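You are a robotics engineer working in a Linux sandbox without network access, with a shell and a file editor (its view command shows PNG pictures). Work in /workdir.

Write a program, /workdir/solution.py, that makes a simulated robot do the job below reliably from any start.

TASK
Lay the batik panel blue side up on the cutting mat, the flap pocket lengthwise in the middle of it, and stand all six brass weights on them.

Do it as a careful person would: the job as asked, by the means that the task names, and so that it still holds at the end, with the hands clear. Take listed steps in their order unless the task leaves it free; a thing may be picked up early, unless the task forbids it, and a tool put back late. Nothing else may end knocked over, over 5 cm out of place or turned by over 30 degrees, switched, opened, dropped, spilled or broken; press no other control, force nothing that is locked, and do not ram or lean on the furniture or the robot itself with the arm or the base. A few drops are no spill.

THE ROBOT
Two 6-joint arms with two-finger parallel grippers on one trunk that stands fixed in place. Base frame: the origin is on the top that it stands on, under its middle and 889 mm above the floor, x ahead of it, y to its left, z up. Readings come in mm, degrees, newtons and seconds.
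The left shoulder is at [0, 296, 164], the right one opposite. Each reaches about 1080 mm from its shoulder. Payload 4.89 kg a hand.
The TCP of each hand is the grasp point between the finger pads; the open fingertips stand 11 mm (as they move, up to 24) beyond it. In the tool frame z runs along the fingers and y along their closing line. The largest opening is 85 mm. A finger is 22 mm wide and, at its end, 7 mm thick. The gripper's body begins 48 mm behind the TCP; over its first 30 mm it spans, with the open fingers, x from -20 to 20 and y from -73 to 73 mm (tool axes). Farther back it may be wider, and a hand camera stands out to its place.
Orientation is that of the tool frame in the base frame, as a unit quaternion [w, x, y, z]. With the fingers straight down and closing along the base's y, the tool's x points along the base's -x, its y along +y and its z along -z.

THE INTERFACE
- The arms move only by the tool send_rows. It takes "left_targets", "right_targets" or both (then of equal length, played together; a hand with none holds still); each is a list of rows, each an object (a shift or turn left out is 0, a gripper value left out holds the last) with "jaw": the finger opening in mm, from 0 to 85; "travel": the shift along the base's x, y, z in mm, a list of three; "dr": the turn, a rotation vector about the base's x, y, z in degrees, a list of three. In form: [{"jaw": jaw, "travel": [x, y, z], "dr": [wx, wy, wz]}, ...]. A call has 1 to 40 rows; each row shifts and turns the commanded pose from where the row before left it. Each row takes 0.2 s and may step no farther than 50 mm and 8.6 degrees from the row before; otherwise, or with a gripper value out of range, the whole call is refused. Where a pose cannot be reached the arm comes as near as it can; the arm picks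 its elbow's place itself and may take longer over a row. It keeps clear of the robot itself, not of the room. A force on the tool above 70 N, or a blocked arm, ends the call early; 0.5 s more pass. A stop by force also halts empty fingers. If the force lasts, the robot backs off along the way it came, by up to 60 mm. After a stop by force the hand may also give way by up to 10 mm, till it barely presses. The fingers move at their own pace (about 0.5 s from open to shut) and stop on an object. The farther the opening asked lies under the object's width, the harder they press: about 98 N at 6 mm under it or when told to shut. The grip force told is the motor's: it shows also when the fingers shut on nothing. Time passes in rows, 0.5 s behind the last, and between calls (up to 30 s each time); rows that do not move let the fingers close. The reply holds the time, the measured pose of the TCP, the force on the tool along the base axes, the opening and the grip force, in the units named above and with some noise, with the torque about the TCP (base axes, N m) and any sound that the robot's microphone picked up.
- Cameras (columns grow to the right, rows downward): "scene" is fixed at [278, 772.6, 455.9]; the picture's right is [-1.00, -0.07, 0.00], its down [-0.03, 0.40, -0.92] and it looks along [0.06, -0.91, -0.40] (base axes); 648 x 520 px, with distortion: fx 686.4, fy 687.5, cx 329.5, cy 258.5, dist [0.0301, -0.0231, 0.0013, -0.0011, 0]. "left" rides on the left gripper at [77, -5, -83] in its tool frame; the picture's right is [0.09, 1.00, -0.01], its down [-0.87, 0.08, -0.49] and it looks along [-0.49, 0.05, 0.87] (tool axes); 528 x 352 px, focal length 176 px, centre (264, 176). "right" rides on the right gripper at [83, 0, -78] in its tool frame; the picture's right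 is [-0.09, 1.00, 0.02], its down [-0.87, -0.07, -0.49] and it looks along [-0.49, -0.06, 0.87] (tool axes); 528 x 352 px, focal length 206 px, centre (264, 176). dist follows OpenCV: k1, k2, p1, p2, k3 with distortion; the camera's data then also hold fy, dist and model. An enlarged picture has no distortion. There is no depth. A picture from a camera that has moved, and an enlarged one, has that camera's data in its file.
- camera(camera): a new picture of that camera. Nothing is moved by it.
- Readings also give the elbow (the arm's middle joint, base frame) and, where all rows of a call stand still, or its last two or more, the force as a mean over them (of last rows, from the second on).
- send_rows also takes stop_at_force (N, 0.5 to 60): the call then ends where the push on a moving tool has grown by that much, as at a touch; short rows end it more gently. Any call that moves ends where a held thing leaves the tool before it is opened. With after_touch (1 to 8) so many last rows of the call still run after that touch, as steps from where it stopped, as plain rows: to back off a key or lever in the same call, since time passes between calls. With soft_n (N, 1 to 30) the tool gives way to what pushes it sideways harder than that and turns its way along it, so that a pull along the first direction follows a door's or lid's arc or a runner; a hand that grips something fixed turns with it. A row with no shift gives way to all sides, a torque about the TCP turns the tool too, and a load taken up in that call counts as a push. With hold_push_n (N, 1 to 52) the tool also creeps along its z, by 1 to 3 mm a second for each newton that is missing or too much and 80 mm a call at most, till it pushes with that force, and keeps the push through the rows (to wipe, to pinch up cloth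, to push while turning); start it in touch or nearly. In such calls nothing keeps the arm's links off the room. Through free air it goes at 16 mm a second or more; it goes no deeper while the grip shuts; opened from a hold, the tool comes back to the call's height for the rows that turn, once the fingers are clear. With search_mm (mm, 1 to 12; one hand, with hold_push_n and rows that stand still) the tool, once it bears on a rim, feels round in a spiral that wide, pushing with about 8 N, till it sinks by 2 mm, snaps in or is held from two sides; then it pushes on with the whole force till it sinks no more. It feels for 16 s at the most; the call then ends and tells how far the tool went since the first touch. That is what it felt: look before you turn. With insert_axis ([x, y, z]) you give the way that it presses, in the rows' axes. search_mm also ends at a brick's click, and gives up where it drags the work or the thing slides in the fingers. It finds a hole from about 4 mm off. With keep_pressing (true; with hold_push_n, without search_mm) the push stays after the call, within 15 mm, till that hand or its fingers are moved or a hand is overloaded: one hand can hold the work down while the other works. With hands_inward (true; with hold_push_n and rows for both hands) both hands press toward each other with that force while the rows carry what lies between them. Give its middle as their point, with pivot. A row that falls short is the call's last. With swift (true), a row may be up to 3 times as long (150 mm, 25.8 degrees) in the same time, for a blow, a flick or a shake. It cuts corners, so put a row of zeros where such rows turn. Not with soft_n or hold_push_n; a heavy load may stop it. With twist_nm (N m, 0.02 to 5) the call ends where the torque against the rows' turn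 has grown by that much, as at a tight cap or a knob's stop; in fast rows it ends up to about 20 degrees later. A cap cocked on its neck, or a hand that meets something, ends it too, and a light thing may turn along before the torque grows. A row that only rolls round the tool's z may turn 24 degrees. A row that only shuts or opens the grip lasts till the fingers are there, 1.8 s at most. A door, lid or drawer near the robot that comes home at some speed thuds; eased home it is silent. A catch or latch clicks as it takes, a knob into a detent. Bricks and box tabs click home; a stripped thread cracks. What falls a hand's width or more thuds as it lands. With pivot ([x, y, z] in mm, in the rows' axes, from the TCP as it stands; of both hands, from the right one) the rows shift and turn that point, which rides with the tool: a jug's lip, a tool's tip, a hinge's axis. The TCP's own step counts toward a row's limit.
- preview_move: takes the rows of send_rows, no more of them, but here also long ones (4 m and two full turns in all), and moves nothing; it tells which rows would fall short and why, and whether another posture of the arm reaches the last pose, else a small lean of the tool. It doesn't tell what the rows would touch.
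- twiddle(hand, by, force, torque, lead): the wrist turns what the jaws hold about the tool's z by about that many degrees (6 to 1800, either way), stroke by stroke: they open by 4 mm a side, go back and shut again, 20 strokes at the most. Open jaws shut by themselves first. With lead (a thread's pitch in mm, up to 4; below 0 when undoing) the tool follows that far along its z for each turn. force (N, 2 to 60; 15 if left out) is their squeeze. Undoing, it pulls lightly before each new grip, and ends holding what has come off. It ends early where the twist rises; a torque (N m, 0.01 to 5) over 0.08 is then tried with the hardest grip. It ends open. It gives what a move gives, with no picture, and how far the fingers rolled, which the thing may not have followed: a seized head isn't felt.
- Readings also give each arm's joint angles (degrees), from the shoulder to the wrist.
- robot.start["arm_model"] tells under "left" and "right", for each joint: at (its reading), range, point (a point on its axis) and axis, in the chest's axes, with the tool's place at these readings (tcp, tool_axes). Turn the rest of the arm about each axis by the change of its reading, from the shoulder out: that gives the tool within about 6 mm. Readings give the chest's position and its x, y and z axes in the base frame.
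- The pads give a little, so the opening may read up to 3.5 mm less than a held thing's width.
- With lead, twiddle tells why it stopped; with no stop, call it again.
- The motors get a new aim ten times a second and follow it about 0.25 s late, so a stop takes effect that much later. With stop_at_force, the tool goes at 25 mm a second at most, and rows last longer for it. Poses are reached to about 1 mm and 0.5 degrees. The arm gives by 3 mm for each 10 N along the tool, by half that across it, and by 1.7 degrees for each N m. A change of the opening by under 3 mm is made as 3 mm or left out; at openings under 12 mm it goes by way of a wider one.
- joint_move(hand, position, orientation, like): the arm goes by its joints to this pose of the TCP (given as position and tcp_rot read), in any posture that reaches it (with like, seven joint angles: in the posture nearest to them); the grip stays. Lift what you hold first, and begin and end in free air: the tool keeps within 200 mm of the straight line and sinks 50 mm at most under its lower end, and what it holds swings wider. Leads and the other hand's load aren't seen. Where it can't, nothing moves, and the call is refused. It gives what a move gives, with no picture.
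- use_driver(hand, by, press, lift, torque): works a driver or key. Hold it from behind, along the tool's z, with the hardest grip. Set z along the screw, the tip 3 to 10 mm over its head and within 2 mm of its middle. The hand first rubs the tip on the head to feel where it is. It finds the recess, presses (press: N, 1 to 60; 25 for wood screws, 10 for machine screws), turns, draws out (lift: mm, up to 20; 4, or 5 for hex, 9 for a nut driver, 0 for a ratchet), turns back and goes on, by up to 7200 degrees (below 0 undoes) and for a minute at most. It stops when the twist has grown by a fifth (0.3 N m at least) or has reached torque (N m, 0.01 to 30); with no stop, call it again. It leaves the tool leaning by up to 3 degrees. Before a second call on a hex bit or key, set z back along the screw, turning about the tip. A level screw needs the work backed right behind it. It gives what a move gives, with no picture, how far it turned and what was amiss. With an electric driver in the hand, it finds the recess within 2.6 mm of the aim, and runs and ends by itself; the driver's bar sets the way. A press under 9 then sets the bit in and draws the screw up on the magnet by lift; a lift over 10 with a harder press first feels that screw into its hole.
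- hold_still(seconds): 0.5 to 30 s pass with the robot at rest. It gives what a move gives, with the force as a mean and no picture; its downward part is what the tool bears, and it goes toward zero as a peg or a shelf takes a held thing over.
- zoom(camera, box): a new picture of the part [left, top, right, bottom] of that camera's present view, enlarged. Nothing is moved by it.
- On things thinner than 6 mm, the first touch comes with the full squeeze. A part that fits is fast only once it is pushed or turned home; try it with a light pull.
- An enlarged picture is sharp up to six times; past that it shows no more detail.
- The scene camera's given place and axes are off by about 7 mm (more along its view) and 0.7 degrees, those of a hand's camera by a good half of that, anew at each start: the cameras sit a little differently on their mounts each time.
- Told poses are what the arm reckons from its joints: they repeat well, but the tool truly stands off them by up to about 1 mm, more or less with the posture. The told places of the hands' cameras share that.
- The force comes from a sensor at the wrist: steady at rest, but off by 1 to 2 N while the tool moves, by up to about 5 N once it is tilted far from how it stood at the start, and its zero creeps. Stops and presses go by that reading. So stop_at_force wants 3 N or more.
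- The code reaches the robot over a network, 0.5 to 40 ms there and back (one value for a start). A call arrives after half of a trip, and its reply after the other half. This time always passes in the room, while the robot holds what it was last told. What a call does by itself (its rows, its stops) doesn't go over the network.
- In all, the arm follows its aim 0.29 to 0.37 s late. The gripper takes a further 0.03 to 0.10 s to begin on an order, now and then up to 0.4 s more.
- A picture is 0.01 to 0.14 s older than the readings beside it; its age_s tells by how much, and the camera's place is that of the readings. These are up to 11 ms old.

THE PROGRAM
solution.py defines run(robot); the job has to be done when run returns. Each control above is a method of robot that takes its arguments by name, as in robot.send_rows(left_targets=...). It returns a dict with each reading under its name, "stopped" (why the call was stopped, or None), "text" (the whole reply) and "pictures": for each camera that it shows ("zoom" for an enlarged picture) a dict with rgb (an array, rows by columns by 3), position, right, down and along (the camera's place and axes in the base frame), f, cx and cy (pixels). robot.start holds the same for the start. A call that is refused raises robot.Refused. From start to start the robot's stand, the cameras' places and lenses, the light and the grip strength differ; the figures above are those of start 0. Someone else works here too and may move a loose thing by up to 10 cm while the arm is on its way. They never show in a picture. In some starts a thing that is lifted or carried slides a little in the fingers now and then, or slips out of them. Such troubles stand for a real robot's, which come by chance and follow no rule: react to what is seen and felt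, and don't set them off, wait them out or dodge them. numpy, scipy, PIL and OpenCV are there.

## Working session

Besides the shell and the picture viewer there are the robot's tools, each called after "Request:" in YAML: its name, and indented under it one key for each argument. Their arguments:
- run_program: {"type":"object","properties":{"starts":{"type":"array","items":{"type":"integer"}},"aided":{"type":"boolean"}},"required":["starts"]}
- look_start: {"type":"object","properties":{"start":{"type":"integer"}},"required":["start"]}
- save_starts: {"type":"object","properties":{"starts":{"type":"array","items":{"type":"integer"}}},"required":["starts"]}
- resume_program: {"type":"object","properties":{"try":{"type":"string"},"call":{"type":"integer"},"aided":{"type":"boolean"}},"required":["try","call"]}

Start 0 reads:
t: 0.0
left_position: [599.0, 10.4, 267.3]
left_tcp_rot: [0.0, -0.001, 1.0, 0.0]
left_ft_force: [0.0, 0.0, 0.0]
left_torque: [0.0, 0.0, 0.0]
left_finger_gap: 85.1
left_finger_force: 0.0
left_joint angles: [25.8, 24.1, 0.0, 72.1, 96.3, 90.0, 25.9]
left_elbow: [213.1, 337.8, 552.0]
right_position: [465.4, -479.3, 316.1]
right_tcp_rot: [0.0, 0.0, 1.0, 0.0]
right_ft_force: [0.0, 0.0, 0.0]
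right_torque: [0.0, 0.0, 0.0]
right_finger_gap: 85.1
right_finger_force: 0.0
right_joint angles: [-27.4, -14.2, 0.0, 106.8, 92.6, 90.0, -27.4]
right_elbow: [-29.9, -366.1, 576.0]
chest position: [0.1, -0.2, 164.0]
chest axes: [[1.0, 0.0002, 0.0], [-0.0002, 1.0, 0.0], [0.0, 0.0, 1.0]]
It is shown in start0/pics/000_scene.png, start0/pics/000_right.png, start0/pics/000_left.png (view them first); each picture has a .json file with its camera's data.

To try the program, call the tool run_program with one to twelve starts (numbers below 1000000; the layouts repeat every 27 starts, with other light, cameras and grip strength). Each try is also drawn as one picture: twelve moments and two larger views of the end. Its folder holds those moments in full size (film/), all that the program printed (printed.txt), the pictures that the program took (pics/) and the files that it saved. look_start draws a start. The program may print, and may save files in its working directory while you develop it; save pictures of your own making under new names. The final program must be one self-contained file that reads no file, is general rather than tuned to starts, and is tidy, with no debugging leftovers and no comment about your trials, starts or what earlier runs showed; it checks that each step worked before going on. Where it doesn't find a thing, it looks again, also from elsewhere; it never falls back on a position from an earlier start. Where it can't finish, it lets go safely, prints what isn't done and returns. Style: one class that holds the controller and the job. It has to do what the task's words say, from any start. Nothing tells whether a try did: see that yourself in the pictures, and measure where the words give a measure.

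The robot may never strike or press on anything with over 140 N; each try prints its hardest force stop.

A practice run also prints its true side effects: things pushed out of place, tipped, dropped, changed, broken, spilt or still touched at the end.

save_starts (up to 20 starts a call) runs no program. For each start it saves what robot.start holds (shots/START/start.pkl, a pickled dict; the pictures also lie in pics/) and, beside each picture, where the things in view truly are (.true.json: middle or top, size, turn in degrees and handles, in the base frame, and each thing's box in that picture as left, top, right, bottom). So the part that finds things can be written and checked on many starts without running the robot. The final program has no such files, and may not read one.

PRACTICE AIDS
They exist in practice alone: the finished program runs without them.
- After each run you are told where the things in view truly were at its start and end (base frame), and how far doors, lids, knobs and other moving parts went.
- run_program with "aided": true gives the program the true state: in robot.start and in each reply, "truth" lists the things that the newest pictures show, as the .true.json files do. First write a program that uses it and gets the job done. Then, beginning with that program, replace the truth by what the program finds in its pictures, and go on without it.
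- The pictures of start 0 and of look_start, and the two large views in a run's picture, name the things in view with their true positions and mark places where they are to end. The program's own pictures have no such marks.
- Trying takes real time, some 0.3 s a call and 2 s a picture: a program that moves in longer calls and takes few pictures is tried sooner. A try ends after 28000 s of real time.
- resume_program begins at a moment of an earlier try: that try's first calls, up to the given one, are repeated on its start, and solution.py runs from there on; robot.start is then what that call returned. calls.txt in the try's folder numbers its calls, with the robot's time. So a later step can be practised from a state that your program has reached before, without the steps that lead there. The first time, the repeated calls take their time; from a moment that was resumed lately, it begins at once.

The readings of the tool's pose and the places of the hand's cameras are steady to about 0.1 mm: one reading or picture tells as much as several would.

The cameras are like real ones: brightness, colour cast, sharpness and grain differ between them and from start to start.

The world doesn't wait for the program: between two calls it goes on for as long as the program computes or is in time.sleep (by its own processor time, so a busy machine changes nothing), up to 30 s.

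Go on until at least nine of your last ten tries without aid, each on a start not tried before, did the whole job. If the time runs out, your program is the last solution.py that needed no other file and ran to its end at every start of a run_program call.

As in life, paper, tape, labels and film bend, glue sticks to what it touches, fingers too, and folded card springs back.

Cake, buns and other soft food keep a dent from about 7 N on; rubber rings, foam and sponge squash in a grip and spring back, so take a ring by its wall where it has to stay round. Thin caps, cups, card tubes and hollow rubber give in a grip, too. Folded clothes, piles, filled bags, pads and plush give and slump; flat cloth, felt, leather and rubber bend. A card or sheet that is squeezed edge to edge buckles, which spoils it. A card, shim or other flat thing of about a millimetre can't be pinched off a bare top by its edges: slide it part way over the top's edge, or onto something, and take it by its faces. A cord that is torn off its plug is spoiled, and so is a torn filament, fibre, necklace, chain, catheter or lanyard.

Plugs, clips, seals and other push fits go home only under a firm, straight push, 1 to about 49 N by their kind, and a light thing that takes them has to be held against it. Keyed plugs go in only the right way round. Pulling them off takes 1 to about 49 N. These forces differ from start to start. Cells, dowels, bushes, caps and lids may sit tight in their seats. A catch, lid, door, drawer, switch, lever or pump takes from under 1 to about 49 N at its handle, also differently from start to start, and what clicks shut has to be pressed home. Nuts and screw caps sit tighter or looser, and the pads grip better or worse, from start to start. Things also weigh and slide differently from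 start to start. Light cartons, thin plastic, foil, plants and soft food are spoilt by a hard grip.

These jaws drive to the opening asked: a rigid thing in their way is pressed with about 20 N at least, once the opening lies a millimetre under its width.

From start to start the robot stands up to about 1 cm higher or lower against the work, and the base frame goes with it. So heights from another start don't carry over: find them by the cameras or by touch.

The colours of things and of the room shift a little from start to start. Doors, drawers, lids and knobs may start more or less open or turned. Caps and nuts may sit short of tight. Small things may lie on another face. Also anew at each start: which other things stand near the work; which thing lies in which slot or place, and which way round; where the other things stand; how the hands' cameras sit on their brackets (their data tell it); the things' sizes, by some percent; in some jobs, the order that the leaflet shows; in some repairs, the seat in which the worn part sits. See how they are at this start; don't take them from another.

```bash
cd /workdir; ls -laR . | head -50; cat start0/pics/*.json; nproc; python3 -c "import sys,cv2,scipy,numpy; print(sys.version, cv2.__version__, scipy.__version__, numpy.__version__)"
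```

```text
.:
total 16
drwxr-xr-x  4 agent agent 4096 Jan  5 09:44 .
drwxr-xr-x 22 root  root  4096 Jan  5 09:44 ..
drwxr-xr-x  2 agent agent 4096 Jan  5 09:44 pics
drwxr-xr-x  3 agent agent 4096 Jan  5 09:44 start0

./pics:
total 8
drwxr-xr-x 2 agent agent 4096 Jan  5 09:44 .
drwxr-xr-x 4 agent agent 4096 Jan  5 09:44 ..

./start0:
total 12
drwxr-xr-x 3 agent agent 4096 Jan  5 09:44 .
drwxr-xr-x 4 agent agent 4096 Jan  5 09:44 ..
drwxr-xr-x 2 agent agent 4096 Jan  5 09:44 pics

./start0/pics:
total 984
drwxr-xr-x 2 agent agent   4096 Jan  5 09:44 .
drwxr-xr-x 3 agent agent   4096 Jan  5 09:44 ..
-rw-r--r-- 1 agent agent    192 Jan  1  1970 000_left.json
-rw-r--r-- 1 agent agent 239756 Jan  1  1970 000_left.png
-rw-r--r-- 1 agent agent    197 Jan  1  1970 000_right.json
-rw-r--r-- 1 agent agent 265887 Jan  1  1970 000_right.png
-rw-r--r-- 1 agent agent    275 Jan  1  1970 000_scene.json
-rw-r--r-- 1 agent agent 476425 Jan  1  1970 000_scene.png
{"position": [522.9, 4.3, 349.1], "right": [-0.0943, 0.9955, 0.0083], "down": [0.869, 0.0783, 0.4886], "along": [0.4857, 0.0533, -0.8725], "f": 175.9, "cx": 264.0, "cy": 176.0, "age_s": 0.045}{"position": [381.2, -477.7, 392.8], "right": [0.089, 0.9958, -0.0188], "down": [0.8682, -0.0683, 0.4915], "along": [0.4882, -0.0601, -0.8707], "f": 205.7, "cx": 264.0, "cy": 176.0, "age_s": 0.042}{"position": [278.0, 772.6, 455.9], "right": [-0.9977, -0.0685, 0.0], "down": [-0.0276, 0.4017, -0.9154], "along": [0.0627, -0.9132, -0.4026], "f": 686.4, "cx": 329.5, "cy": 258.5, "fy": 687.5, "dist": [0.0301, -0.0231, 0.0013, -0.0011, 0], "model": "radial", "age_s": 0.112}2
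3.13.15 (main, Aug  5 2026, 12:25:43) [GCC 15.3.0] 4.12.0 1.16.1 2.3.5
```

View /workdir/start0/pics/000_scene.png

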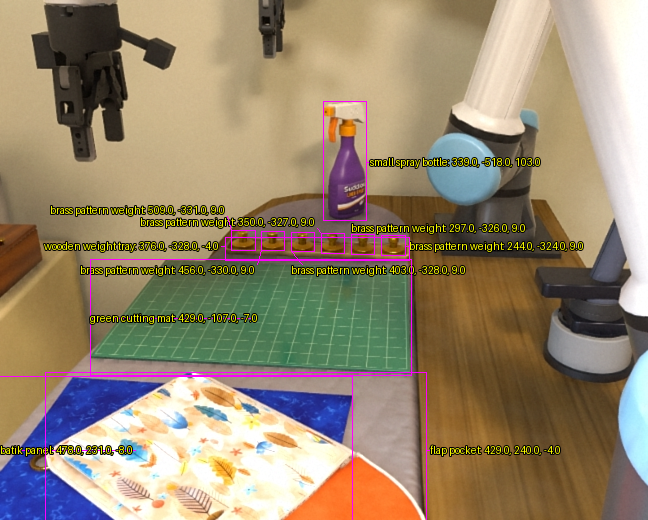

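View /workdir/start0/pics/000_right.png

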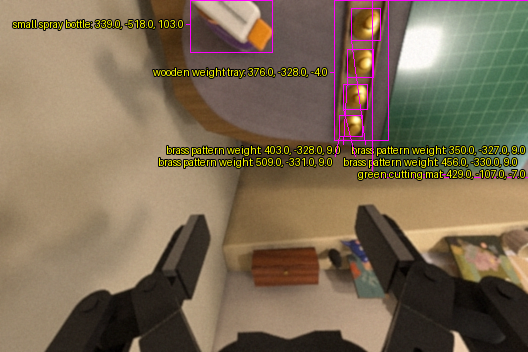

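View /workdir/start0/pics/000_left.png

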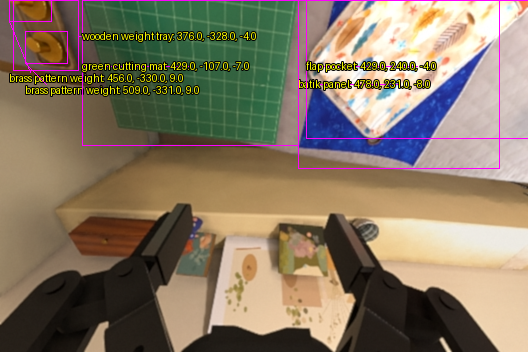

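Request:
save_starts:
  starts: [0,1,2,3,4,5,6,7,8,9,10,11,12,13]

```text
shots/0: start.pkl, pics/000_scene.true.json, pics/000_right.true.json, pics/000_left.true.json
shots/1: start.pkl, pics/000_scene.true.json, pics/000_right.true.json, pics/000_left.true.json
shots/2: start.pkl, pics/000_scene.true.json, pics/000_right.true.json, pics/000_left.true.json
shots/3: start.pkl, pics/000_scene.true.json, pics/000_right.true.json, pics/000_left.true.json
shots/4: start.pkl, pics/000_scene.true.json, pics/000_right.true.json, pics/000_left.true.json
shots/5: start.pkl, pics/000_scene.true.json, pics/000_right.true.json, pics/000_left.true.json
shots/6: start.pkl, pics/000_scene.true.json, pics/000_right.true.json, pics/000_left.true.json
shots/7: start.pkl, pics/000_scene.true.json, pics/000_right.true.json, pics/000_left.true.json
shots/8: start.pkl, pics/000_scene.true.json, pics/000_right.true.json, pics/000_left.true.json
shots/9: start.pkl, pics/000_scene.true.json, pics/000_right.true.json, pics/000_left.true.json
shots/10: start.pkl, pics/000_scene.true.json, pics/000_right.true.json, pics/000_left.true.json
shots/11: start.pkl, pics/000_scene.true.json, pics/000_right.true.json, pics/000_left.true.json
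shots/12: start.pkl, pics/000_scene.true.json, pics/000_right.true.json, pics/000_left.true.json
shots/13: start.pkl, pics/000_scene.true.json, pics/000_right.true.json, pics/000_left.true.json
```

Request:
look_start:
  start: 1

```text
t: 0.0
left_position: [546.1, 129.4, 295.3]
left_tcp_rot: [0.0, 0.0, 1.0, 0.0]
left_ft_force: [0.0, 0.0, 0.0]
left_torque: [0.0, 0.0, 0.0]
left_finger_gap: 85.1
left_finger_force: 0.1
left_joint angles: [17.2, 8.2, 0.0, 88.7, 96.9, 90.0, 17.1]
left_elbow: [116.0, 395.0, 585.0]
right_position: [589.9, -439.6, 325.4]
right_tcp_rot: [0.0, 0.0, 1.0, 0.001]
right_ft_force: [0.0, 0.0, 0.0]
right_torque: [0.0, 0.0, 0.0]
right_finger_gap: 85.1
right_finger_force: 0.0
right_joint angles: [-16.8, 2.9, 0.0, 90.2, 93.1, 89.9, -16.8]
right_elbow: [83.1, -420.1, 588.1]
chest position: [-0.2, 0.1, 164.1]
chest axes: [[1.0, 0.0, 0.0], [0.0, 1.0, 0.0], [0.0, 0.0, 1.0]]
pictures: runs/002_start1/pics/000_scene.png, runs/002_start1/pics/000_right.png, runs/002_start1/pics/000_left.png
```

```bash
cd /workdir; cat shots/0/pics/000_scene.true.json; echo; python3 -c "
import pickle
s=pickle.load(open('shots/0/start.pkl','rb'))
for k,v in s.items():
    if k!='pictures': print(k,':',v)
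for k,v in s['pictures'].items(): print(k,{a:b for a,b in v.items() if a!='rgb'})
"
python3 -c "
import pickle,numpy as np
from PIL import Image
ims=[pickle.load(open(f'shots/{i}/start.pkl','rb'))['pictures']['scene']['rgb'] for i in range(12)]
Image.fromarray(np.vstack([np.hstack(ims[i*3:i*3+3]) for i in range(2)])).save('m0.png')
Image.fromarray(np.vstack([np.hstack(ims[i*3:i*3+3]) for i in range(2,4)])).save('m1.png')
"
```

```text
{"time_s": 0.0, "things": [{"name": "batik panel", "centre": [478.0, 231.0, -8.0], "corners": [[661.0, 352.0, -8.0], [323.0, 376.0, -8.0], [297.0, 106.0, -8.0], [640.0, 90.0, -8.0]], "top_z": -7.0, "own_corners": [[323.0, 376.0, -8.0], [297.0, 106.0, -8.0], [640.0, 90.0, -8.0], [661.0, 352.0, -8.0]], "lies_open": 1.0, "box": [-2, 376, 352, 525]}, {"name": "flap pocket", "centre": [429.0, 240.0, -4.0], "corners": [[604.0, 235.0, -4.0], [297.0, 410.0, -8.0], [224.0, 304.0, -7.0], [495.0, 78.0, -6.0]], "top_z": 3.0, "own_corners": [[332.0, 412.0, -8.0], [234.0, 271.0, -8.0], [487.0, 79.0, -6.0], [600.0, 242.0, -4.0]], "lies_open": 1.0, "box": [45, 372, 426, 524]}, {"name": "brass pattern weight", "centre": [244.0, -324.0, 9.0], "size": [40.0, 40.0, 29.0], "yaw": -25.0, "tilt": 0, "foot_top_z": [-5.0, 24.0], "box": [381, 235, 405, 255]}, {"name": "brass pattern weight", "centre": [297.0, -326.0, 9.0], "size": [40.0, 40.0, 29.0], "yaw": -91.0, "tilt": 0, "foot_top_z": [-5.0, 24.0], "box": [351, 234, 374, 254]}, {"name": "brass pattern weight", "centre": [350.0, -327.0, 9.0], "size": [40.0, 40.0, 29.0], "yaw": -91.0, "tilt": 0, "foot_top_z": [-5.0, 24.0], "box": [321, 233, 344, 253]}, {"name": "brass pattern weight", "centre": [403.0, -328.0, 9.0], "size": [40.0, 40.0, 29.0], "yaw": -91.0, "tilt": 0, "foot_top_z": [-5.0, 24.0], "box": [291, 232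, 314, 251]}, {"name": "brass pattern weight", "centre": [456.0, -330.0, 9.0], "size": [40.0, 40.0, 29.0], "yaw": -91.0, "tilt": 0, "foot_top_z": [-5.0, 24.0], "box": [261, 231, 284, 250]}, {"name": "brass pattern weight", "centre": [509.0, -331.0, 9.0], "size": [40.0, 40.0, 29.0], "yaw": -91.0, "tilt": 0, "foot_top_z": [-5.0, 24.0], "box": [231, 230, 255, 250]}, {"name": "green cutting mat", "centre": [429.0, -107.0, -7.0], "size": [310.0, 410.0, 4.0], "yaw": -91.0, "tilt": 0, "foot_top_z": [-9.0, -5.0], "box": [90, 259, 411, 375]}, {"name": "small spray bottle", "centre": [339.0, -518.0, 103.0], "size": [99.0, 52.0, 225.0], "yaw": -131.0, "tilt": 0, "foot_top_z": [-9.0, 216.0], "box": [323, 101, 366, 220]}, {"name": "wooden weight tray", "centre": [376.0, -328.0, -4.0], "size": [56.0, 320.0, 10.0], "yaw": -91.0, "tilt": 0, "foot_top_z": [-9.0, 1.0], "box": [225, 237, 409, 260]}]}
stopped : None
text : t: 0.0
left_position: [599.0, 10.4, 267.3]
left_tcp_rot: [0.0, -0.001, 1.0, 0.0]
left_ft_force: [0.0, 0.0, 0.0]
left_torque: [0.0, 0.0, 0.0]
left_finger_gap: 85.1
left_finger_force: 0.0
left_joint angles: [25.8, 24.1, 0.0, 72.1, 96.3, 90.0, 25.9]
left_elbow: [213.1, 337.8, 552.0]
right_position: [465.4, -479.3, 316.1]
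right_tcp_rot: [0.0, 0.0, 1.0, 0.0]
right_ft_force: [0.0, 0.0, 0.0]
right_torque: [0.0, 0.0, 0.0]
right_finger_gap: 85.1
right_finger_force: 0.0
right_joint angles: [-27.4, -14.2, 0.0, 106.8, 92.6, 90.0, -27.4]
right_elbow: [-29.9, -366.1, 576.0]
chest position: [0.1, -0.2, 164.0]
chest axes: [[1.0, 0.0002, 0.0], [-0.0002, 1.0, 0.0], [0.0, 0.0, 1.0]]
t : 0.0
left_position : [599.0, 10.4, 267.3]
left_tcp_rot : [0.0, -0.001, 1.0, 0.0]
left_ft_force : [0.0, 0.0, 0.0]
left_torque : [0.0, 0.0, 0.0]
left_finger_gap : 85.1
left_finger_force : 0.0
left_joint angles : [25.8, 24.1, 0.0, 72.1, 96.3, 90.0, 25.9]
left_elbow : [213.1, 337.8, 552.0]
right_position : [465.4, -479.3, 316.1]
right_tcp_rot : [0.0, 0.0, 1.0, 0.0]
right_ft_force : [0.0, 0.0, 0.0]
right_torque : [0.0, 0.0, 0.0]
right_finger_gap : 85.1
right_finger_force : 0.0
right_joint angles : [-27.4, -14.2, 0.0, 106.8, 92.6, 90.0, -27.4]
right_elbow : [-29.9, -366.1, 576.0]
chest position : [0.1, -0.2, 164.0]
chest axes : [[1.0, 0.0002, 0.0], [-0.0002, 1.0, 0.0], [0.0, 0.0, 1.0]]
arm_model : {'left': {'at': [25.85, 24.14, 0.0, 72.09, 96.26, 90.03, 25.89], 'range': [[-170.0, 170.0], [-95.0, 112.0], [0.0, 0.0], [2.0, 164.0], [-66.0, 273.0], [-170.0, 170.0], [-175.0, 175.0]], 'point': [[60.0, 420.0, 0.0], [-0.2, 295.8, 0.0], [-0.2, 295.8, 0.0], [213.3, 337.9, 387.9], [564.1, 168.1, 345.4], [508.7, 53.8, 345.4], [598.8, 10.2, 245.4]], 'axis': [[0.0, 0.0, -1.0], [0.4359, 0.9, 0.0], [0.0, 0.0, 0.0], [0.4359, 0.9, 0.0], [-0.4359, -0.9, 0.0], [0.9, -0.4359, 0.0006], [-0.0007, -0.0002, 1.0]], 'slides': [False, False, False, False, False, False, False], 'tcp': [598.9, 10.2, 103.4], 'tool_axes': [[-1.0, -0.0007, -0.0007], [-0.0007, 1.0, 0.0002], [0.0007, 0.0002, -1.0]]}, 'right': {'at': [-27.44, -14.25, 0.0, 106.85, 92.6, 90.0, -27.43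], 'range': [[-170.0, 170.0], [-95.0, 112.0], [0.0, 0.0], [2.0, 164.0], [-66.0, 273.0], [-170.0, 170.0], [-175.0, 175.0]], 'point': [[60.0, -420.0, 0.0], [123.6, -297.5, 0.0], [123.6, -297.5, 0.0], [-29.6, -365.6, 412.0], [317.9, -546.0, 394.2], [376.5, -433.3, 394.2], [465.2, -479.4, 294.2]], 'axis': [[0.0, 0.0, 1.0], [0.4608, 0.8875, 0.0], [0.0, 0.0, 0.0], [0.4608, 0.8875, 0.0], [-0.4608, -0.8875, 0.0], [-0.8875, 0.4608, -0.0001], [0.0, -0.0001, -1.0]], 'slides': [False, False, False, False, False, False, False], 'tcp': [465.2, -479.4, 152.2], 'tool_axes': [[-1.0, 0.0002, 0.0], [0.0002, 1.0, -0.0001], [0.0, -0.0001, -1.0]]}}
scene {'position': array([278. , 772.6, 455.9]), 'right': array([-0.9977, -0.0685,  0.    ]), 'down': array([-0.0276,  0.4017, -0.9154]), 'along': array([ 0.0627, -0.9132, -0.4026]), 'f': 686.4, 'cx': 329.5, 'cy': 258.5, 'fy': 687.5, 'dist': array([ 0.0301, -0.0231,  0.0013, -0.0011,  0.    ]), 'model': 'radial', 'age_s': 0.112}
right {'position': array([ 381.2, -477.7,  392.8]), 'right': array([ 0.089 ,  0.9958, -0.0188]), 'down': array([ 0.8682, -0.0683,  0.4915]), 'along': array([ 0.4882, -0.0601, -0.8707]), 'f': 205.7, 'cx': 264.0, 'cy': 176.0, 'age_s': 0.042}
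left {'position': array([522.9,   4.3, 349.1]), 'right': array([-0.0943,  0.9955,  0.0083]), 'down': array([0.869 , 0.0783, 0.4886]), 'along': array([ 0.4857,  0.0533, -0.8725]), 'f': 175.9, 'cx': 264.0, 'cy': 176.0, 'age_s': 0.045}
```

View /workdir/m0.png

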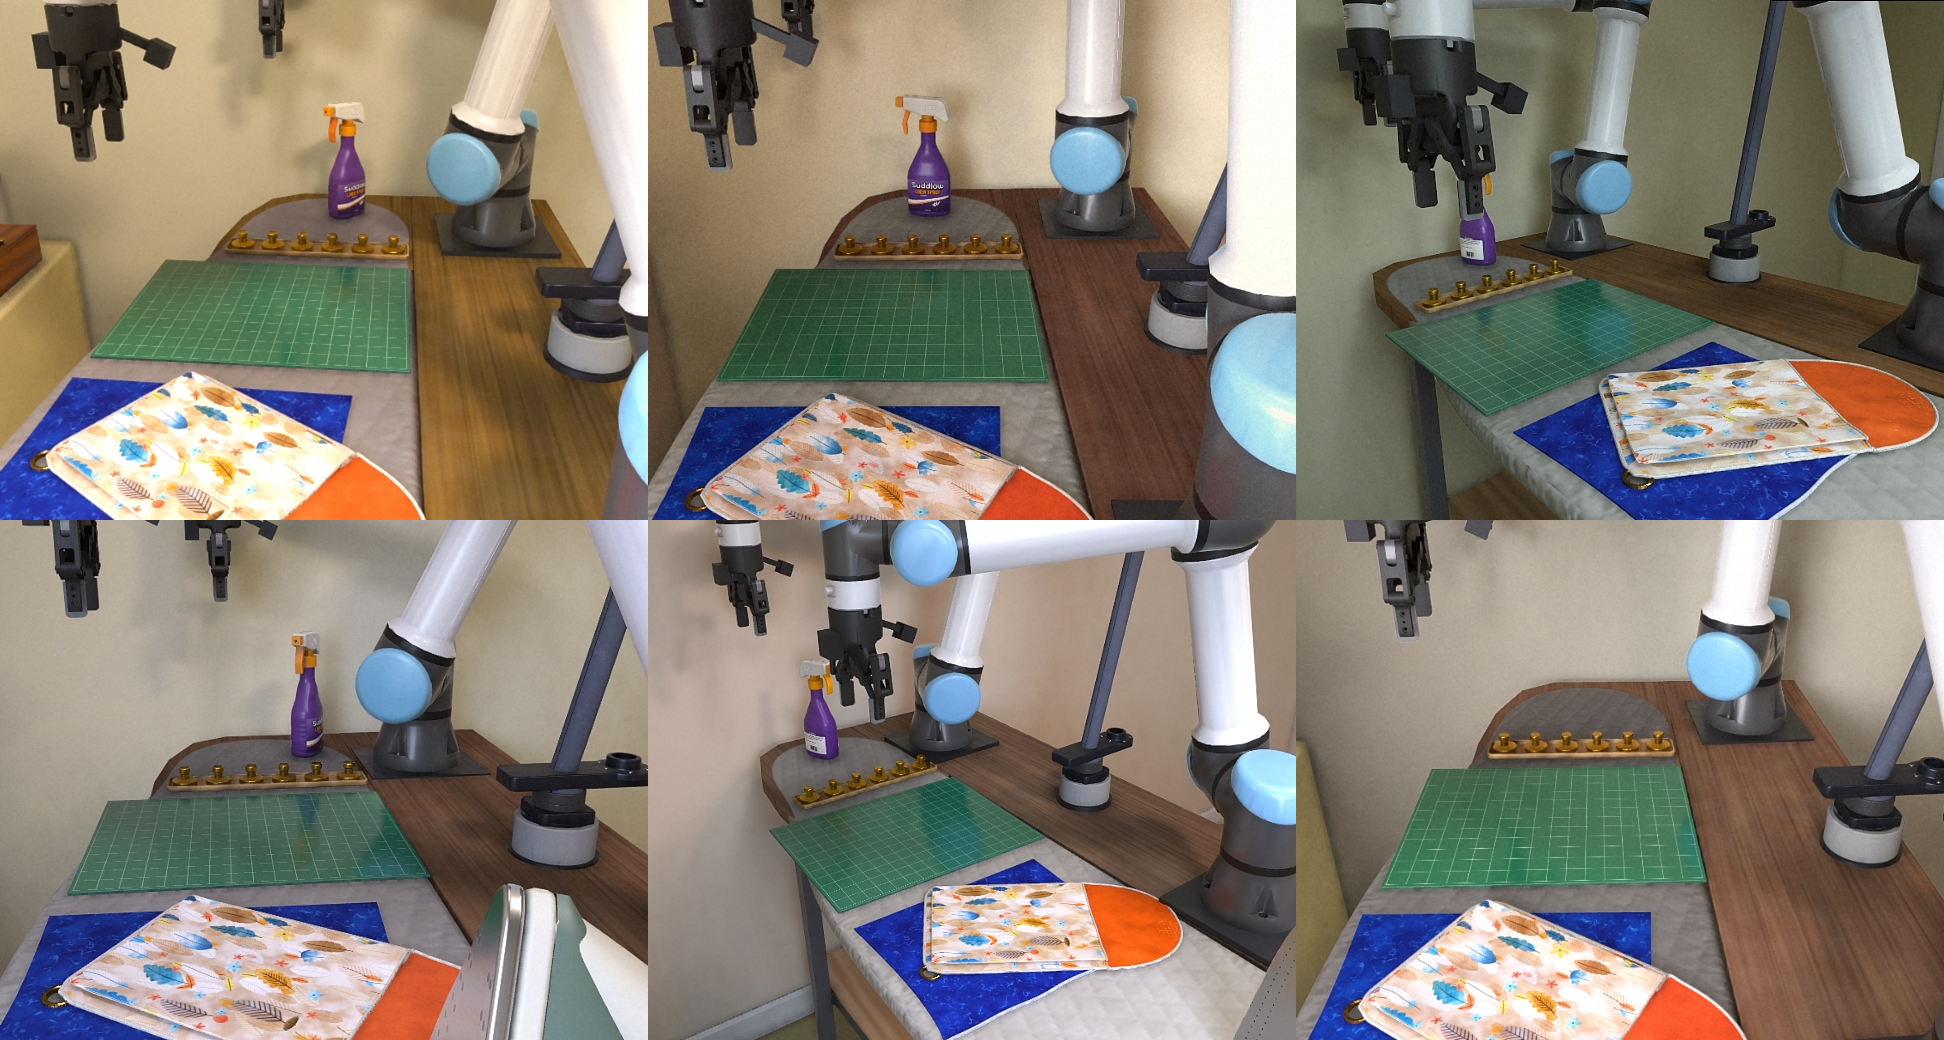

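View /workdir/m1.png

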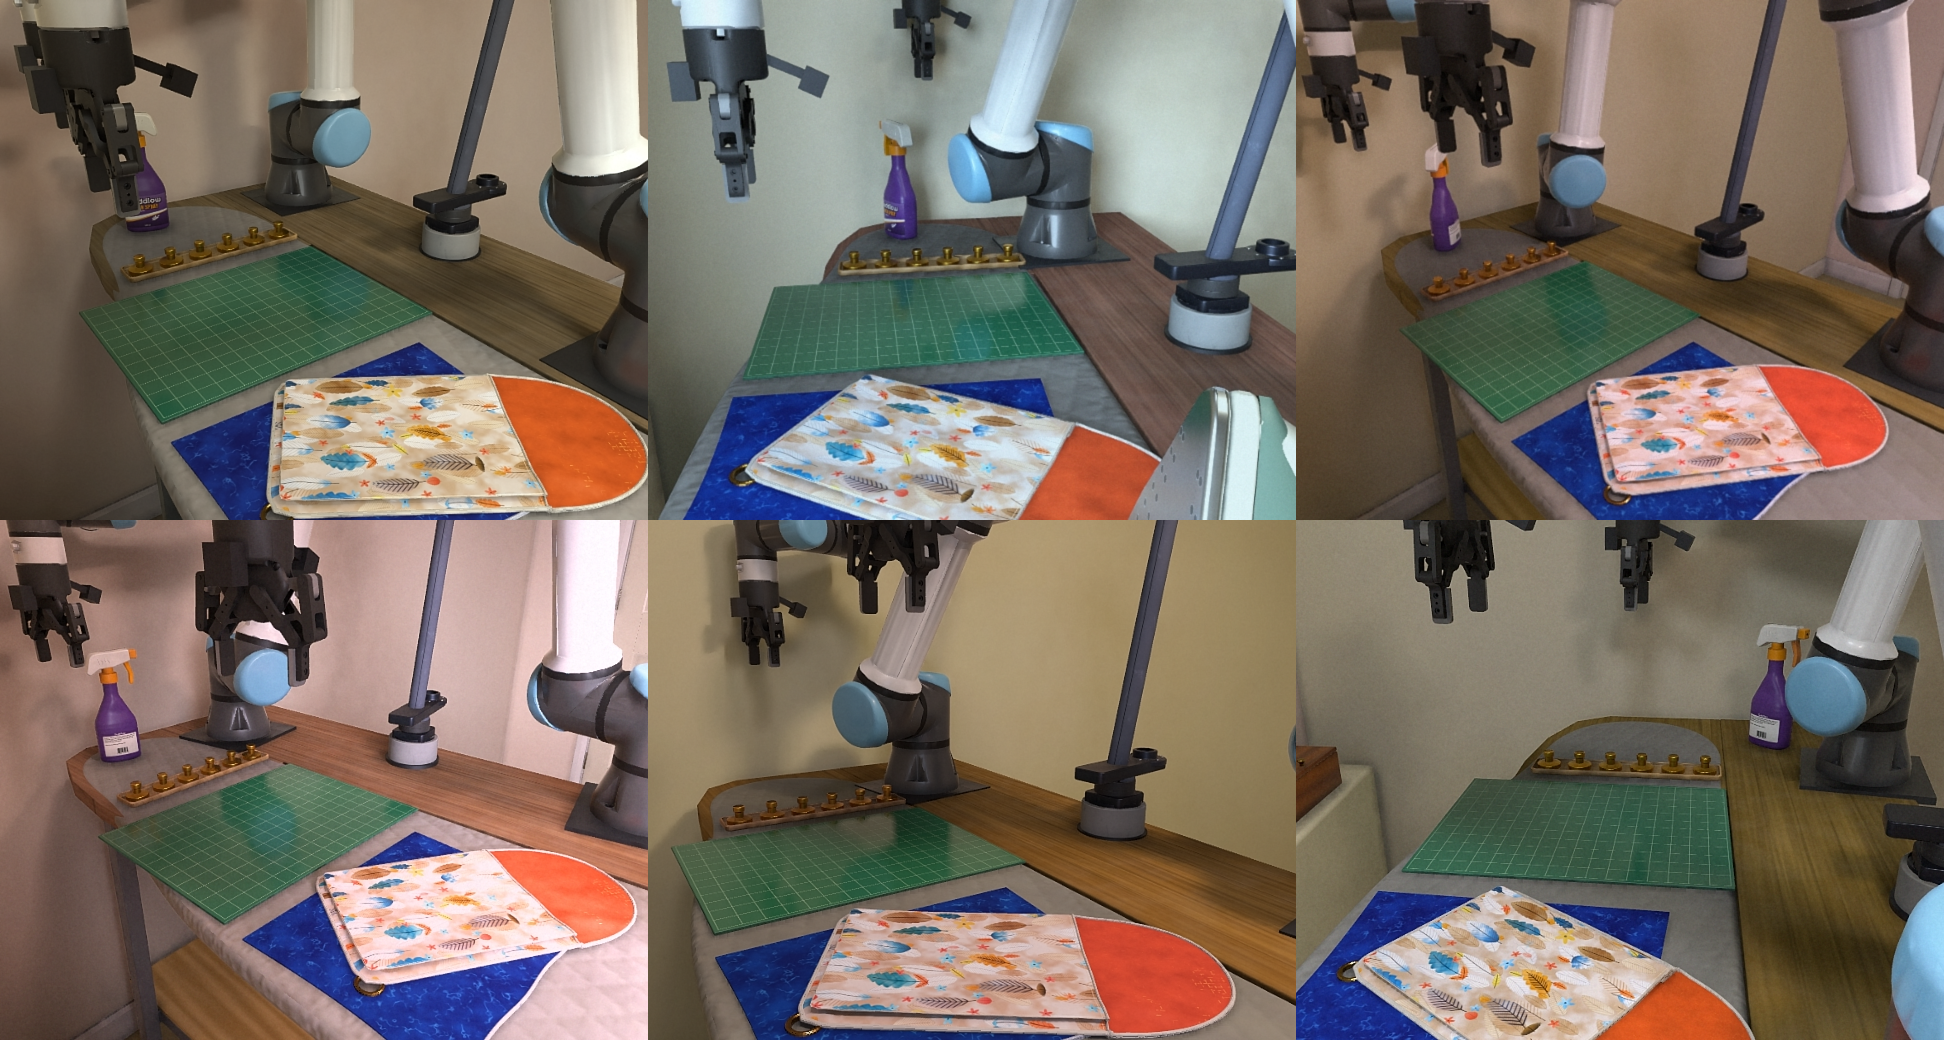

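```bash
cd /workdir; cat > tr.py <<'E'
import json,sys,numpy as np,pickle
for i in map(int,sys.argv[1:]):
    T={}
    for c in ('scene','left','right'):
        for t in json.load(open(f'shots/{i}/pics/000_{c}.true.json'))['things']:
            T[(t['name'],tuple(t.get('centre',t.get('top',[0]))))]=t
    s=pickle.load(open(f'shots/{i}/start.pkl','rb'))
    print('==',i,s['left_position'],s['right_position'],s['pictures']['scene']['position'],[round(s['pictures'][c]['f']) for c in ('scene','left','right')])
    W=[]
    for (n,c),t in T.items():
        I=lambda a:np.array(a).astype(int).tolist()
        if 'own_corners' in t: print('  ',n,I(c),I(np.array(t['own_corners'])[:,:2]),t['top_z'],t['lies_open'])
        elif 'brass' in n: W.append(t)
        else: print('  ',n,I(c),I(t['size']),t['yaw'],t['foot_top_z'])
    print('   W',len(W),W[0]['centre'],W[-1]['centre'],W[0]['size'],W[0]['foot_top_z'])
E
python3 tr.py 0 1 2 3 4 5 6 7 8 9 10 11 12 13
```

```text
== 0 [599.0, 10.4, 267.3] [465.4, -479.3, 316.1] [278.  772.6 455.9] [686, 176, 206]
   batik panel [478, 231, -8] [[323, 376], [297, 106], [640, 90], [661, 352]] -7.0 1.0
   flap pocket [429, 240, -4] [[332, 412], [234, 271], [487, 79], [600, 242]] 3.0 1.0
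   green cutting mat [429, -107, -7] [310, 410, 4] -91.0 [-9.0, -5.0]
   small spray bottle [339, -518, 103] [99, 52, 225] -131.0 [-9.0, 216.0]
   wooden weight tray [376, -328, -4] [56, 320, 10] -91.0 [-9.0, 1.0]
   W 6 [244.0, -324.0, 9.0] [509.0, -331.0, 9.0] [40.0, 40.0, 29.0] [-5.0, 24.0]
== 1 [546.1, 129.4, 295.3] [589.9, -439.6, 325.4] [303.3 861.2 509.3] [715, 177, 219]
   batik panel [435, 308, -4] [[271, 443], [262, 172], [606, 176], [611, 439]] -3.0 1.0
   flap pocket [386, 314, 0] [[278, 479], [189, 333], [453, 156], [556, 326]] 8.0 1.0
   green cutting mat [406, -33, -3] [310, 410, 4] -90.0 [-5.0, -1.0]
   small spray bottle [384, -449, 107] [99, 52, 225] 175.0 [-5.0, 220.0]
   wooden weight tray [367, -256, 0] [56, 320, 10] -88.0 [-5.0, 5.0]
   W 6 [235.0, -261.0, 13.0] [500.0, -252.0, 13.0] [40.0, 40.0, 29.0] [-1.0, 28.0]
== 2 [660.9, 96.9, 247.0] [501.1, -438.0, 310.1] [924.3 612.4 343.8] [563, 207, 189]
   batik panel [474, 293, -2] [[316, 435], [295, 165], [638, 154], [655, 417]] -1.0 1.0
   flap pocket [425, 301, 2] [[324, 471], [229, 329], [485, 141], [596, 306]] 10.0 1.0
   green cutting mat [430, -41, -1] [310, 410, 4] -93.0 [-3.0, 1.0]
   small spray bottle [308, -451, 109] [99, 52, 225] -74.0 [-3.0, 222.0]
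   wooden weight tray [381, -268, 2] [56, 320, 10] -90.0 [-3.0, 7.0]
   W 6 [249.0, -267.0, 15.0] [514.0, -269.0, 15.0] [40.0, 40.0, 29.0] [1.0, 30.0]
== 3 [558.3, -62.6, 305.1] [397.0, -451.6, 292.8] [414.2 782.9 355.7] [732, 194, 175]
   batik panel [430, 236, -1] [[274, 380], [251, 109], [594, 96], [613, 358]] -1.0 1.0
   flap pocket [381, 244, 2] [[282, 416], [186, 274], [440, 84], [552, 248]] 10.0 1.0
   green cutting mat [377, -104, -1] [310, 410, 4] -91.0 [-3.0, 1.0]
   small spray bottle [248, -496, 110] [99, 52, 225] -117.0 [-3.0, 222.0]
   wooden weight tray [333, -324, 2] [56, 320, 10] -91.0 [-3.0, 7.0]
   W 6 [200.0, -322.0, 16.0] [465.0, -326.0, 16.0] [40.0, 40.0, 29.0] [1.0, 30.0]
== 4 [475.2, -18.9, 287.6] [465.1, -467.9, 324.6] [953.6 896.4 651.4] [708, 192, 206]
   batik panel [412, 235, -8] [[256, 380], [232, 109], [575, 95], [595, 357]] -8.0 1.0
   flap pocket [363, 244, -5] [[265, 416], [168, 274], [422, 83], [534, 247]] 3.0 1.0
   green cutting mat [362, -98, -8] [310, 410, 4] -93.0 [-10.0, -6.0]
   small spray bottle [314, -520, 103] [99, 52, 225] -71.0 [-10.0, 215.0]
   wooden weight tray [313, -324, -5] [56, 320, 10] -91.0 [-10.0, 0.0]
   W 6 [180.0, -321.0, 9.0] [445.0, -327.0, 9.0] [40.0, 40.0, 29.0] [-6.0, 23.0]
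== 5 [561.2, -15.9, 320.8] [528.3, -529.7, 328.7] [396.1 775.4 540.5] [696, 188, 194]
   batik panel [490, 238, -3] [[339, 388], [306, 118], [649, 92], [677, 354]] -2.0 1.0
   flap pocket [442, 248, 1] [[349, 423], [247, 285], [495, 86], [613, 246]] 8.0 1.0
   green cutting mat [425, -100, -2] [310, 410, 4] -93.0 [-4.0, 0.0]
   wooden weight tray [373, -318, 1] [56, 320, 10] -93.0 [-4.0, 6.0]
   W 6 [241.0, -311.0, 14.0] [506.0, -324.0, 14.0] [40.0, 40.0, 29.0] [0.0, 29.0]
== 6 [596.3, 118.8, 250.0] [537.0, -304.2, 233.9] [744.3 729.9 438. ] [614, 195, 217]
   batik panel [431, 341, 0] [[269, 479], [257, 207], [600, 207], [609, 470]] 0.0 1.0
   flap pocket [382, 347, 3] [[276, 515], [185, 369], [447, 189], [553, 358]] 11.0 1.0
   green cutting mat [398, 11, 1] [310, 410, 4] -88.0 [-1.0, 3.0]
   small spray bottle [414, -425, 111] [99, 52, 225] 162.0 [-1.0, 223.0]
   wooden weight tray [356, -222, 4] [56, 320, 10] -89.0 [-1.0, 9.0]
   W 6 [224.0, -225.0, 17.0] [488.0, -219.0, 17.0] [40.0, 40.0, 29.0] [3.0, 32.0]
== 7 [561.0, -2.3, 230.5] [265.4, -655.8, 305.4] [477.7 724.9 370.3] [685, 185, 217]
   batik panel [439, 176, -3] [[293, 331], [251, 62], [592, 24], [630, 285]] -3.0 1.0
   flap pocket [391, 188, 0] [[304, 366], [198, 231], [438, 24], [562, 179]] 8.0 1.0
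   green cutting mat [370, -158, -2] [310, 410, 4] -94.0 [-4.0, 0.0]
   small spray bottle [333, -596, 108] [99, 52, 225] 112.0 [-4.0, 220.0]
   wooden weight tray [302, -375, 0] [56, 320, 10] -95.0 [-5.0, 5.0]
   W 6 [170.0, -364.0, 14.0] [434.0, -387.0, 14.0] [40.0, 40.0, 29.0] [-1.0, 28.0]
== 8 [561.0, -5.4, 339.1] [494.0, -528.6, 258.6] [898.7 549.3 476.7] [545, 186, 182]
   batik panel [448, 243, 0] [[297, 392], [264, 123], [607, 97], [635, 359]] 0.0 1.0
   flap pocket [399, 253, 4] [[306, 428], [205, 289], [453, 91], [570, 251]] 11.0 1.0
   green cutting mat [383, -84, 1] [310, 410, 4] -93.0 [-1.0, 3.0]
   small spray bottle [323, -522, 111] [99, 52, 225] 40.0 [-1.0, 224.0]
   wooden weight tray [331, -313, 4] [56, 320, 10] -93.0 [-1.0, 9.0]
   W 6 [199.0, -306.0, 17.0] [464.0, -320.0, 17.0] [40.0, 40.0, 29.0] [3.0, 32.0]
== 9 [558.3, 54.6, 288.1] [437.1, -481.1, 227.0] [999.4 409.3 403.9] [541, 191, 182]
   batik panel [486, 229, -6] [[353, 395], [290, 131], [627, 65], [685, 322]] -5.0 1.0
   flap pocket [439, 245, -2] [[367, 429], [251, 303], [473, 77], [609, 222]] 5.0 1.0
   green cutting mat [388, -84, -5] [310, 410, 4] -100.0 [-7.0, -3.0]
   small spray bottle [307, -522, 105] [99, 52, 225] -26.0 [-7.0, 218.0]
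   wooden weight tray [305, -310, -2] [56, 320, 10] -100.0 [-7.0, 3.0]
   W 6 [175.0, -287.0, 11.0] [436.0, -332.0, 11.0] [40.0, 40.0, 29.0] [-3.0, 26.0]
== 10 [383.2, -61.9, 339.3] [271.2, -661.9, 248.1] [825.1 553.4 308.8] [622, 218, 184]
   batik panel [495, 152, -1] [[362, 318], [299, 54], [636, -11], [694, 245]] -1.0 1.0
   flap pocket [448, 168, 2] [[376, 352], [259, 226], [482, 0], [618, 146]] 10.0 1.0
   green cutting mat [391, -177, -1] [310, 410, 4] -100.0 [-3.0, 1.0]
   wooden weight tray [315, -387, 2] [56, 320, 10] -100.0 [-3.0, 7.0]
   W 6 [184.0, -365.0, 16.0] [445.0, -409.0, 16.0] [40.0, 40.0, 29.0] [1.0, 30.0]
== 11 [561.1, 2.1, 309.2] [462.8, -470.2, 259.7] [190.8 746.8 425.9] [700, 194, 204]
   batik panel [451, 240, -5] [[273, 357], [294, 86], [635, 128], [611, 390]] -4.0 1.0
   flap pocket [401, 240, -1] [[276, 394], [204, 238], [486, 92], [570, 272]] 7.0 1.0
   green cutting mat [453, -105, -4] [310, 410, 4] -82.0 [-6.0, -2.0]
   wooden weight tray [445, -328, -1] [56, 320, 10] -82.0 [-6.0, 4.0]
   small spray bottle [212, -531, 106] [99, 52, 225] -34.0 [-6.0, 219.0]
   W 6 [314.0, -347.0, 12.0] [576.0, -309.0, 12.0] [40.0, 40.0, 29.0] [-2.0, 27.0]
== 12 [472.8, -40.3, 228.0] [519.3, -594.4, 265.9] [355.4 774.4 503. ] [715, 174, 177]
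   batik panel [492, 207, -4] [[352, 367], [300, 100], [640, 49], [687, 308]] -3.0 1.0
   flap pocket [445, 220, 0] [[365, 401], [253, 271], [486, 54], [615, 206]] 7.0 1.0
   green cutting mat [416, -110, -3] [310, 410, 4] -95.0 [-5.0, -1.0]
   small spray bottle [304, -564, 107] [99, 52, 225] -140.0 [-5.0, 220.0]
   wooden weight tray [335, -339, 0] [56, 320, 10] -97.0 [-5.0, 5.0]
   W 6 [203.0, -323.0, 13.0] [466.0, -356.0, 13.0] [40.0, 40.0, 29.0] [-1.0, 28.0]
== 13 [561.1, -3.4, 304.7] [426.7, -423.6, 230.5] [260.1 736.2 516.7] [691, 204, 210]
   batik panel [487, 216, -2] [[345, 375], [296, 108], [636, 61], [680, 320]] -2.0 1.0
   flap pocket [439, 229, 1] [[357, 409], [247, 278], [482, 64], [610, 217]] 9.0 1.0
   green cutting mat [401, -117, -2] [310, 410, 4] -96.0 [-4.0, 0.0]
   small spray bottle [272, -546, 109] [99, 52, 225] 52.0 [-4.0, 221.0]
   wooden weight tray [336, -331, 1] [56, 320, 10] -96.0 [-4.0, 6.0]
   W 6 [205.0, -316.0, 15.0] [468.0, -346.0, 15.0] [40.0, 40.0, 29.0] [0.0, 29.0]
```

View /workdir/runs/002_start1/pics/000_scene.png

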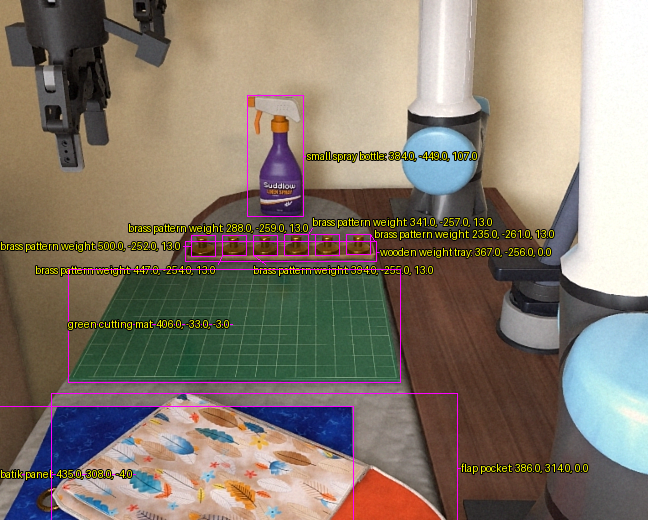

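```bash
cd /workdir; cat > solution.py <<'E'
import numpy as np, pickle, time
from scipy.spatial.transform import Rotation as Rot
DOWN = Rot.from_matrix(np.diag([-1.0, 1.0, -1.0]))
def ori(yaw=0.0, pitch=0.0):
    return Rot.from_euler('z', yaw, degrees=True) * Rot.from_euler('y', pitch, degrees=True) * DOWN
class J:
    def __init__(s, robot):
        s.r = robot; s.last = robot.start
        s.pos = {h: np.array(s.last[h+'_position'], float) for h in ('left','right')}
        s.rot = {h: Rot.from_quat(np.roll(s.last[h+'_tcp_rot'], -1)) for h in ('left','right')}
    def move(s, goals, step=45, **kw):
        n = 1; d = {}
        for h,(p,R,j) in goals.items():
            dp = np.array(p, float)-s.pos[h]; dr = (R*s.rot[h].inv()).as_rotvec(degrees=True)
            n = max(n, int(np.ceil(np.linalg.norm(dp)/step)), int(np.ceil(np.linalg.norm(dr)/8))); d[h]=(dp,dr,j)
            s.pos[h]=np.array(p,float); s.rot[h]=R
        a = {h+'_targets':[dict(travel=(dp/n).tolist(), dr=(dr/n).tolist(), **({} if j is None else {'jaw':j})) for _ in range(n)] for h,(dp,dr,j) in d.items()}
        t=time.time(); s.last = s.r.send_rows(**a, **kw); print('real',round(time.time()-t,1), s.last['text'], list(s.last['pictures']))
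def run(robot):
    j = J(robot)
    j.move({'left':([440,300,450],ori(0,12),None),'right':([400,-200,450],ori(0,12),None)})
    P=[]
    for c in ('left','right','scene'):
        t=time.time(); r=robot.camera(camera=c); P.append(r); print('real',time.time()-t, r['text'])
    t=time.time(); r=robot.zoom(camera='left', box=[120,0,420,200]); P.append(r); print('real',time.time()-t, r['text'])
    print({k:(v if k!='rgb' else v.shape) for k,v in r['pictures']['zoom'].items()})
    pickle.dump(P,open('P.pkl','wb'))
E
```

```text
(no output)
```

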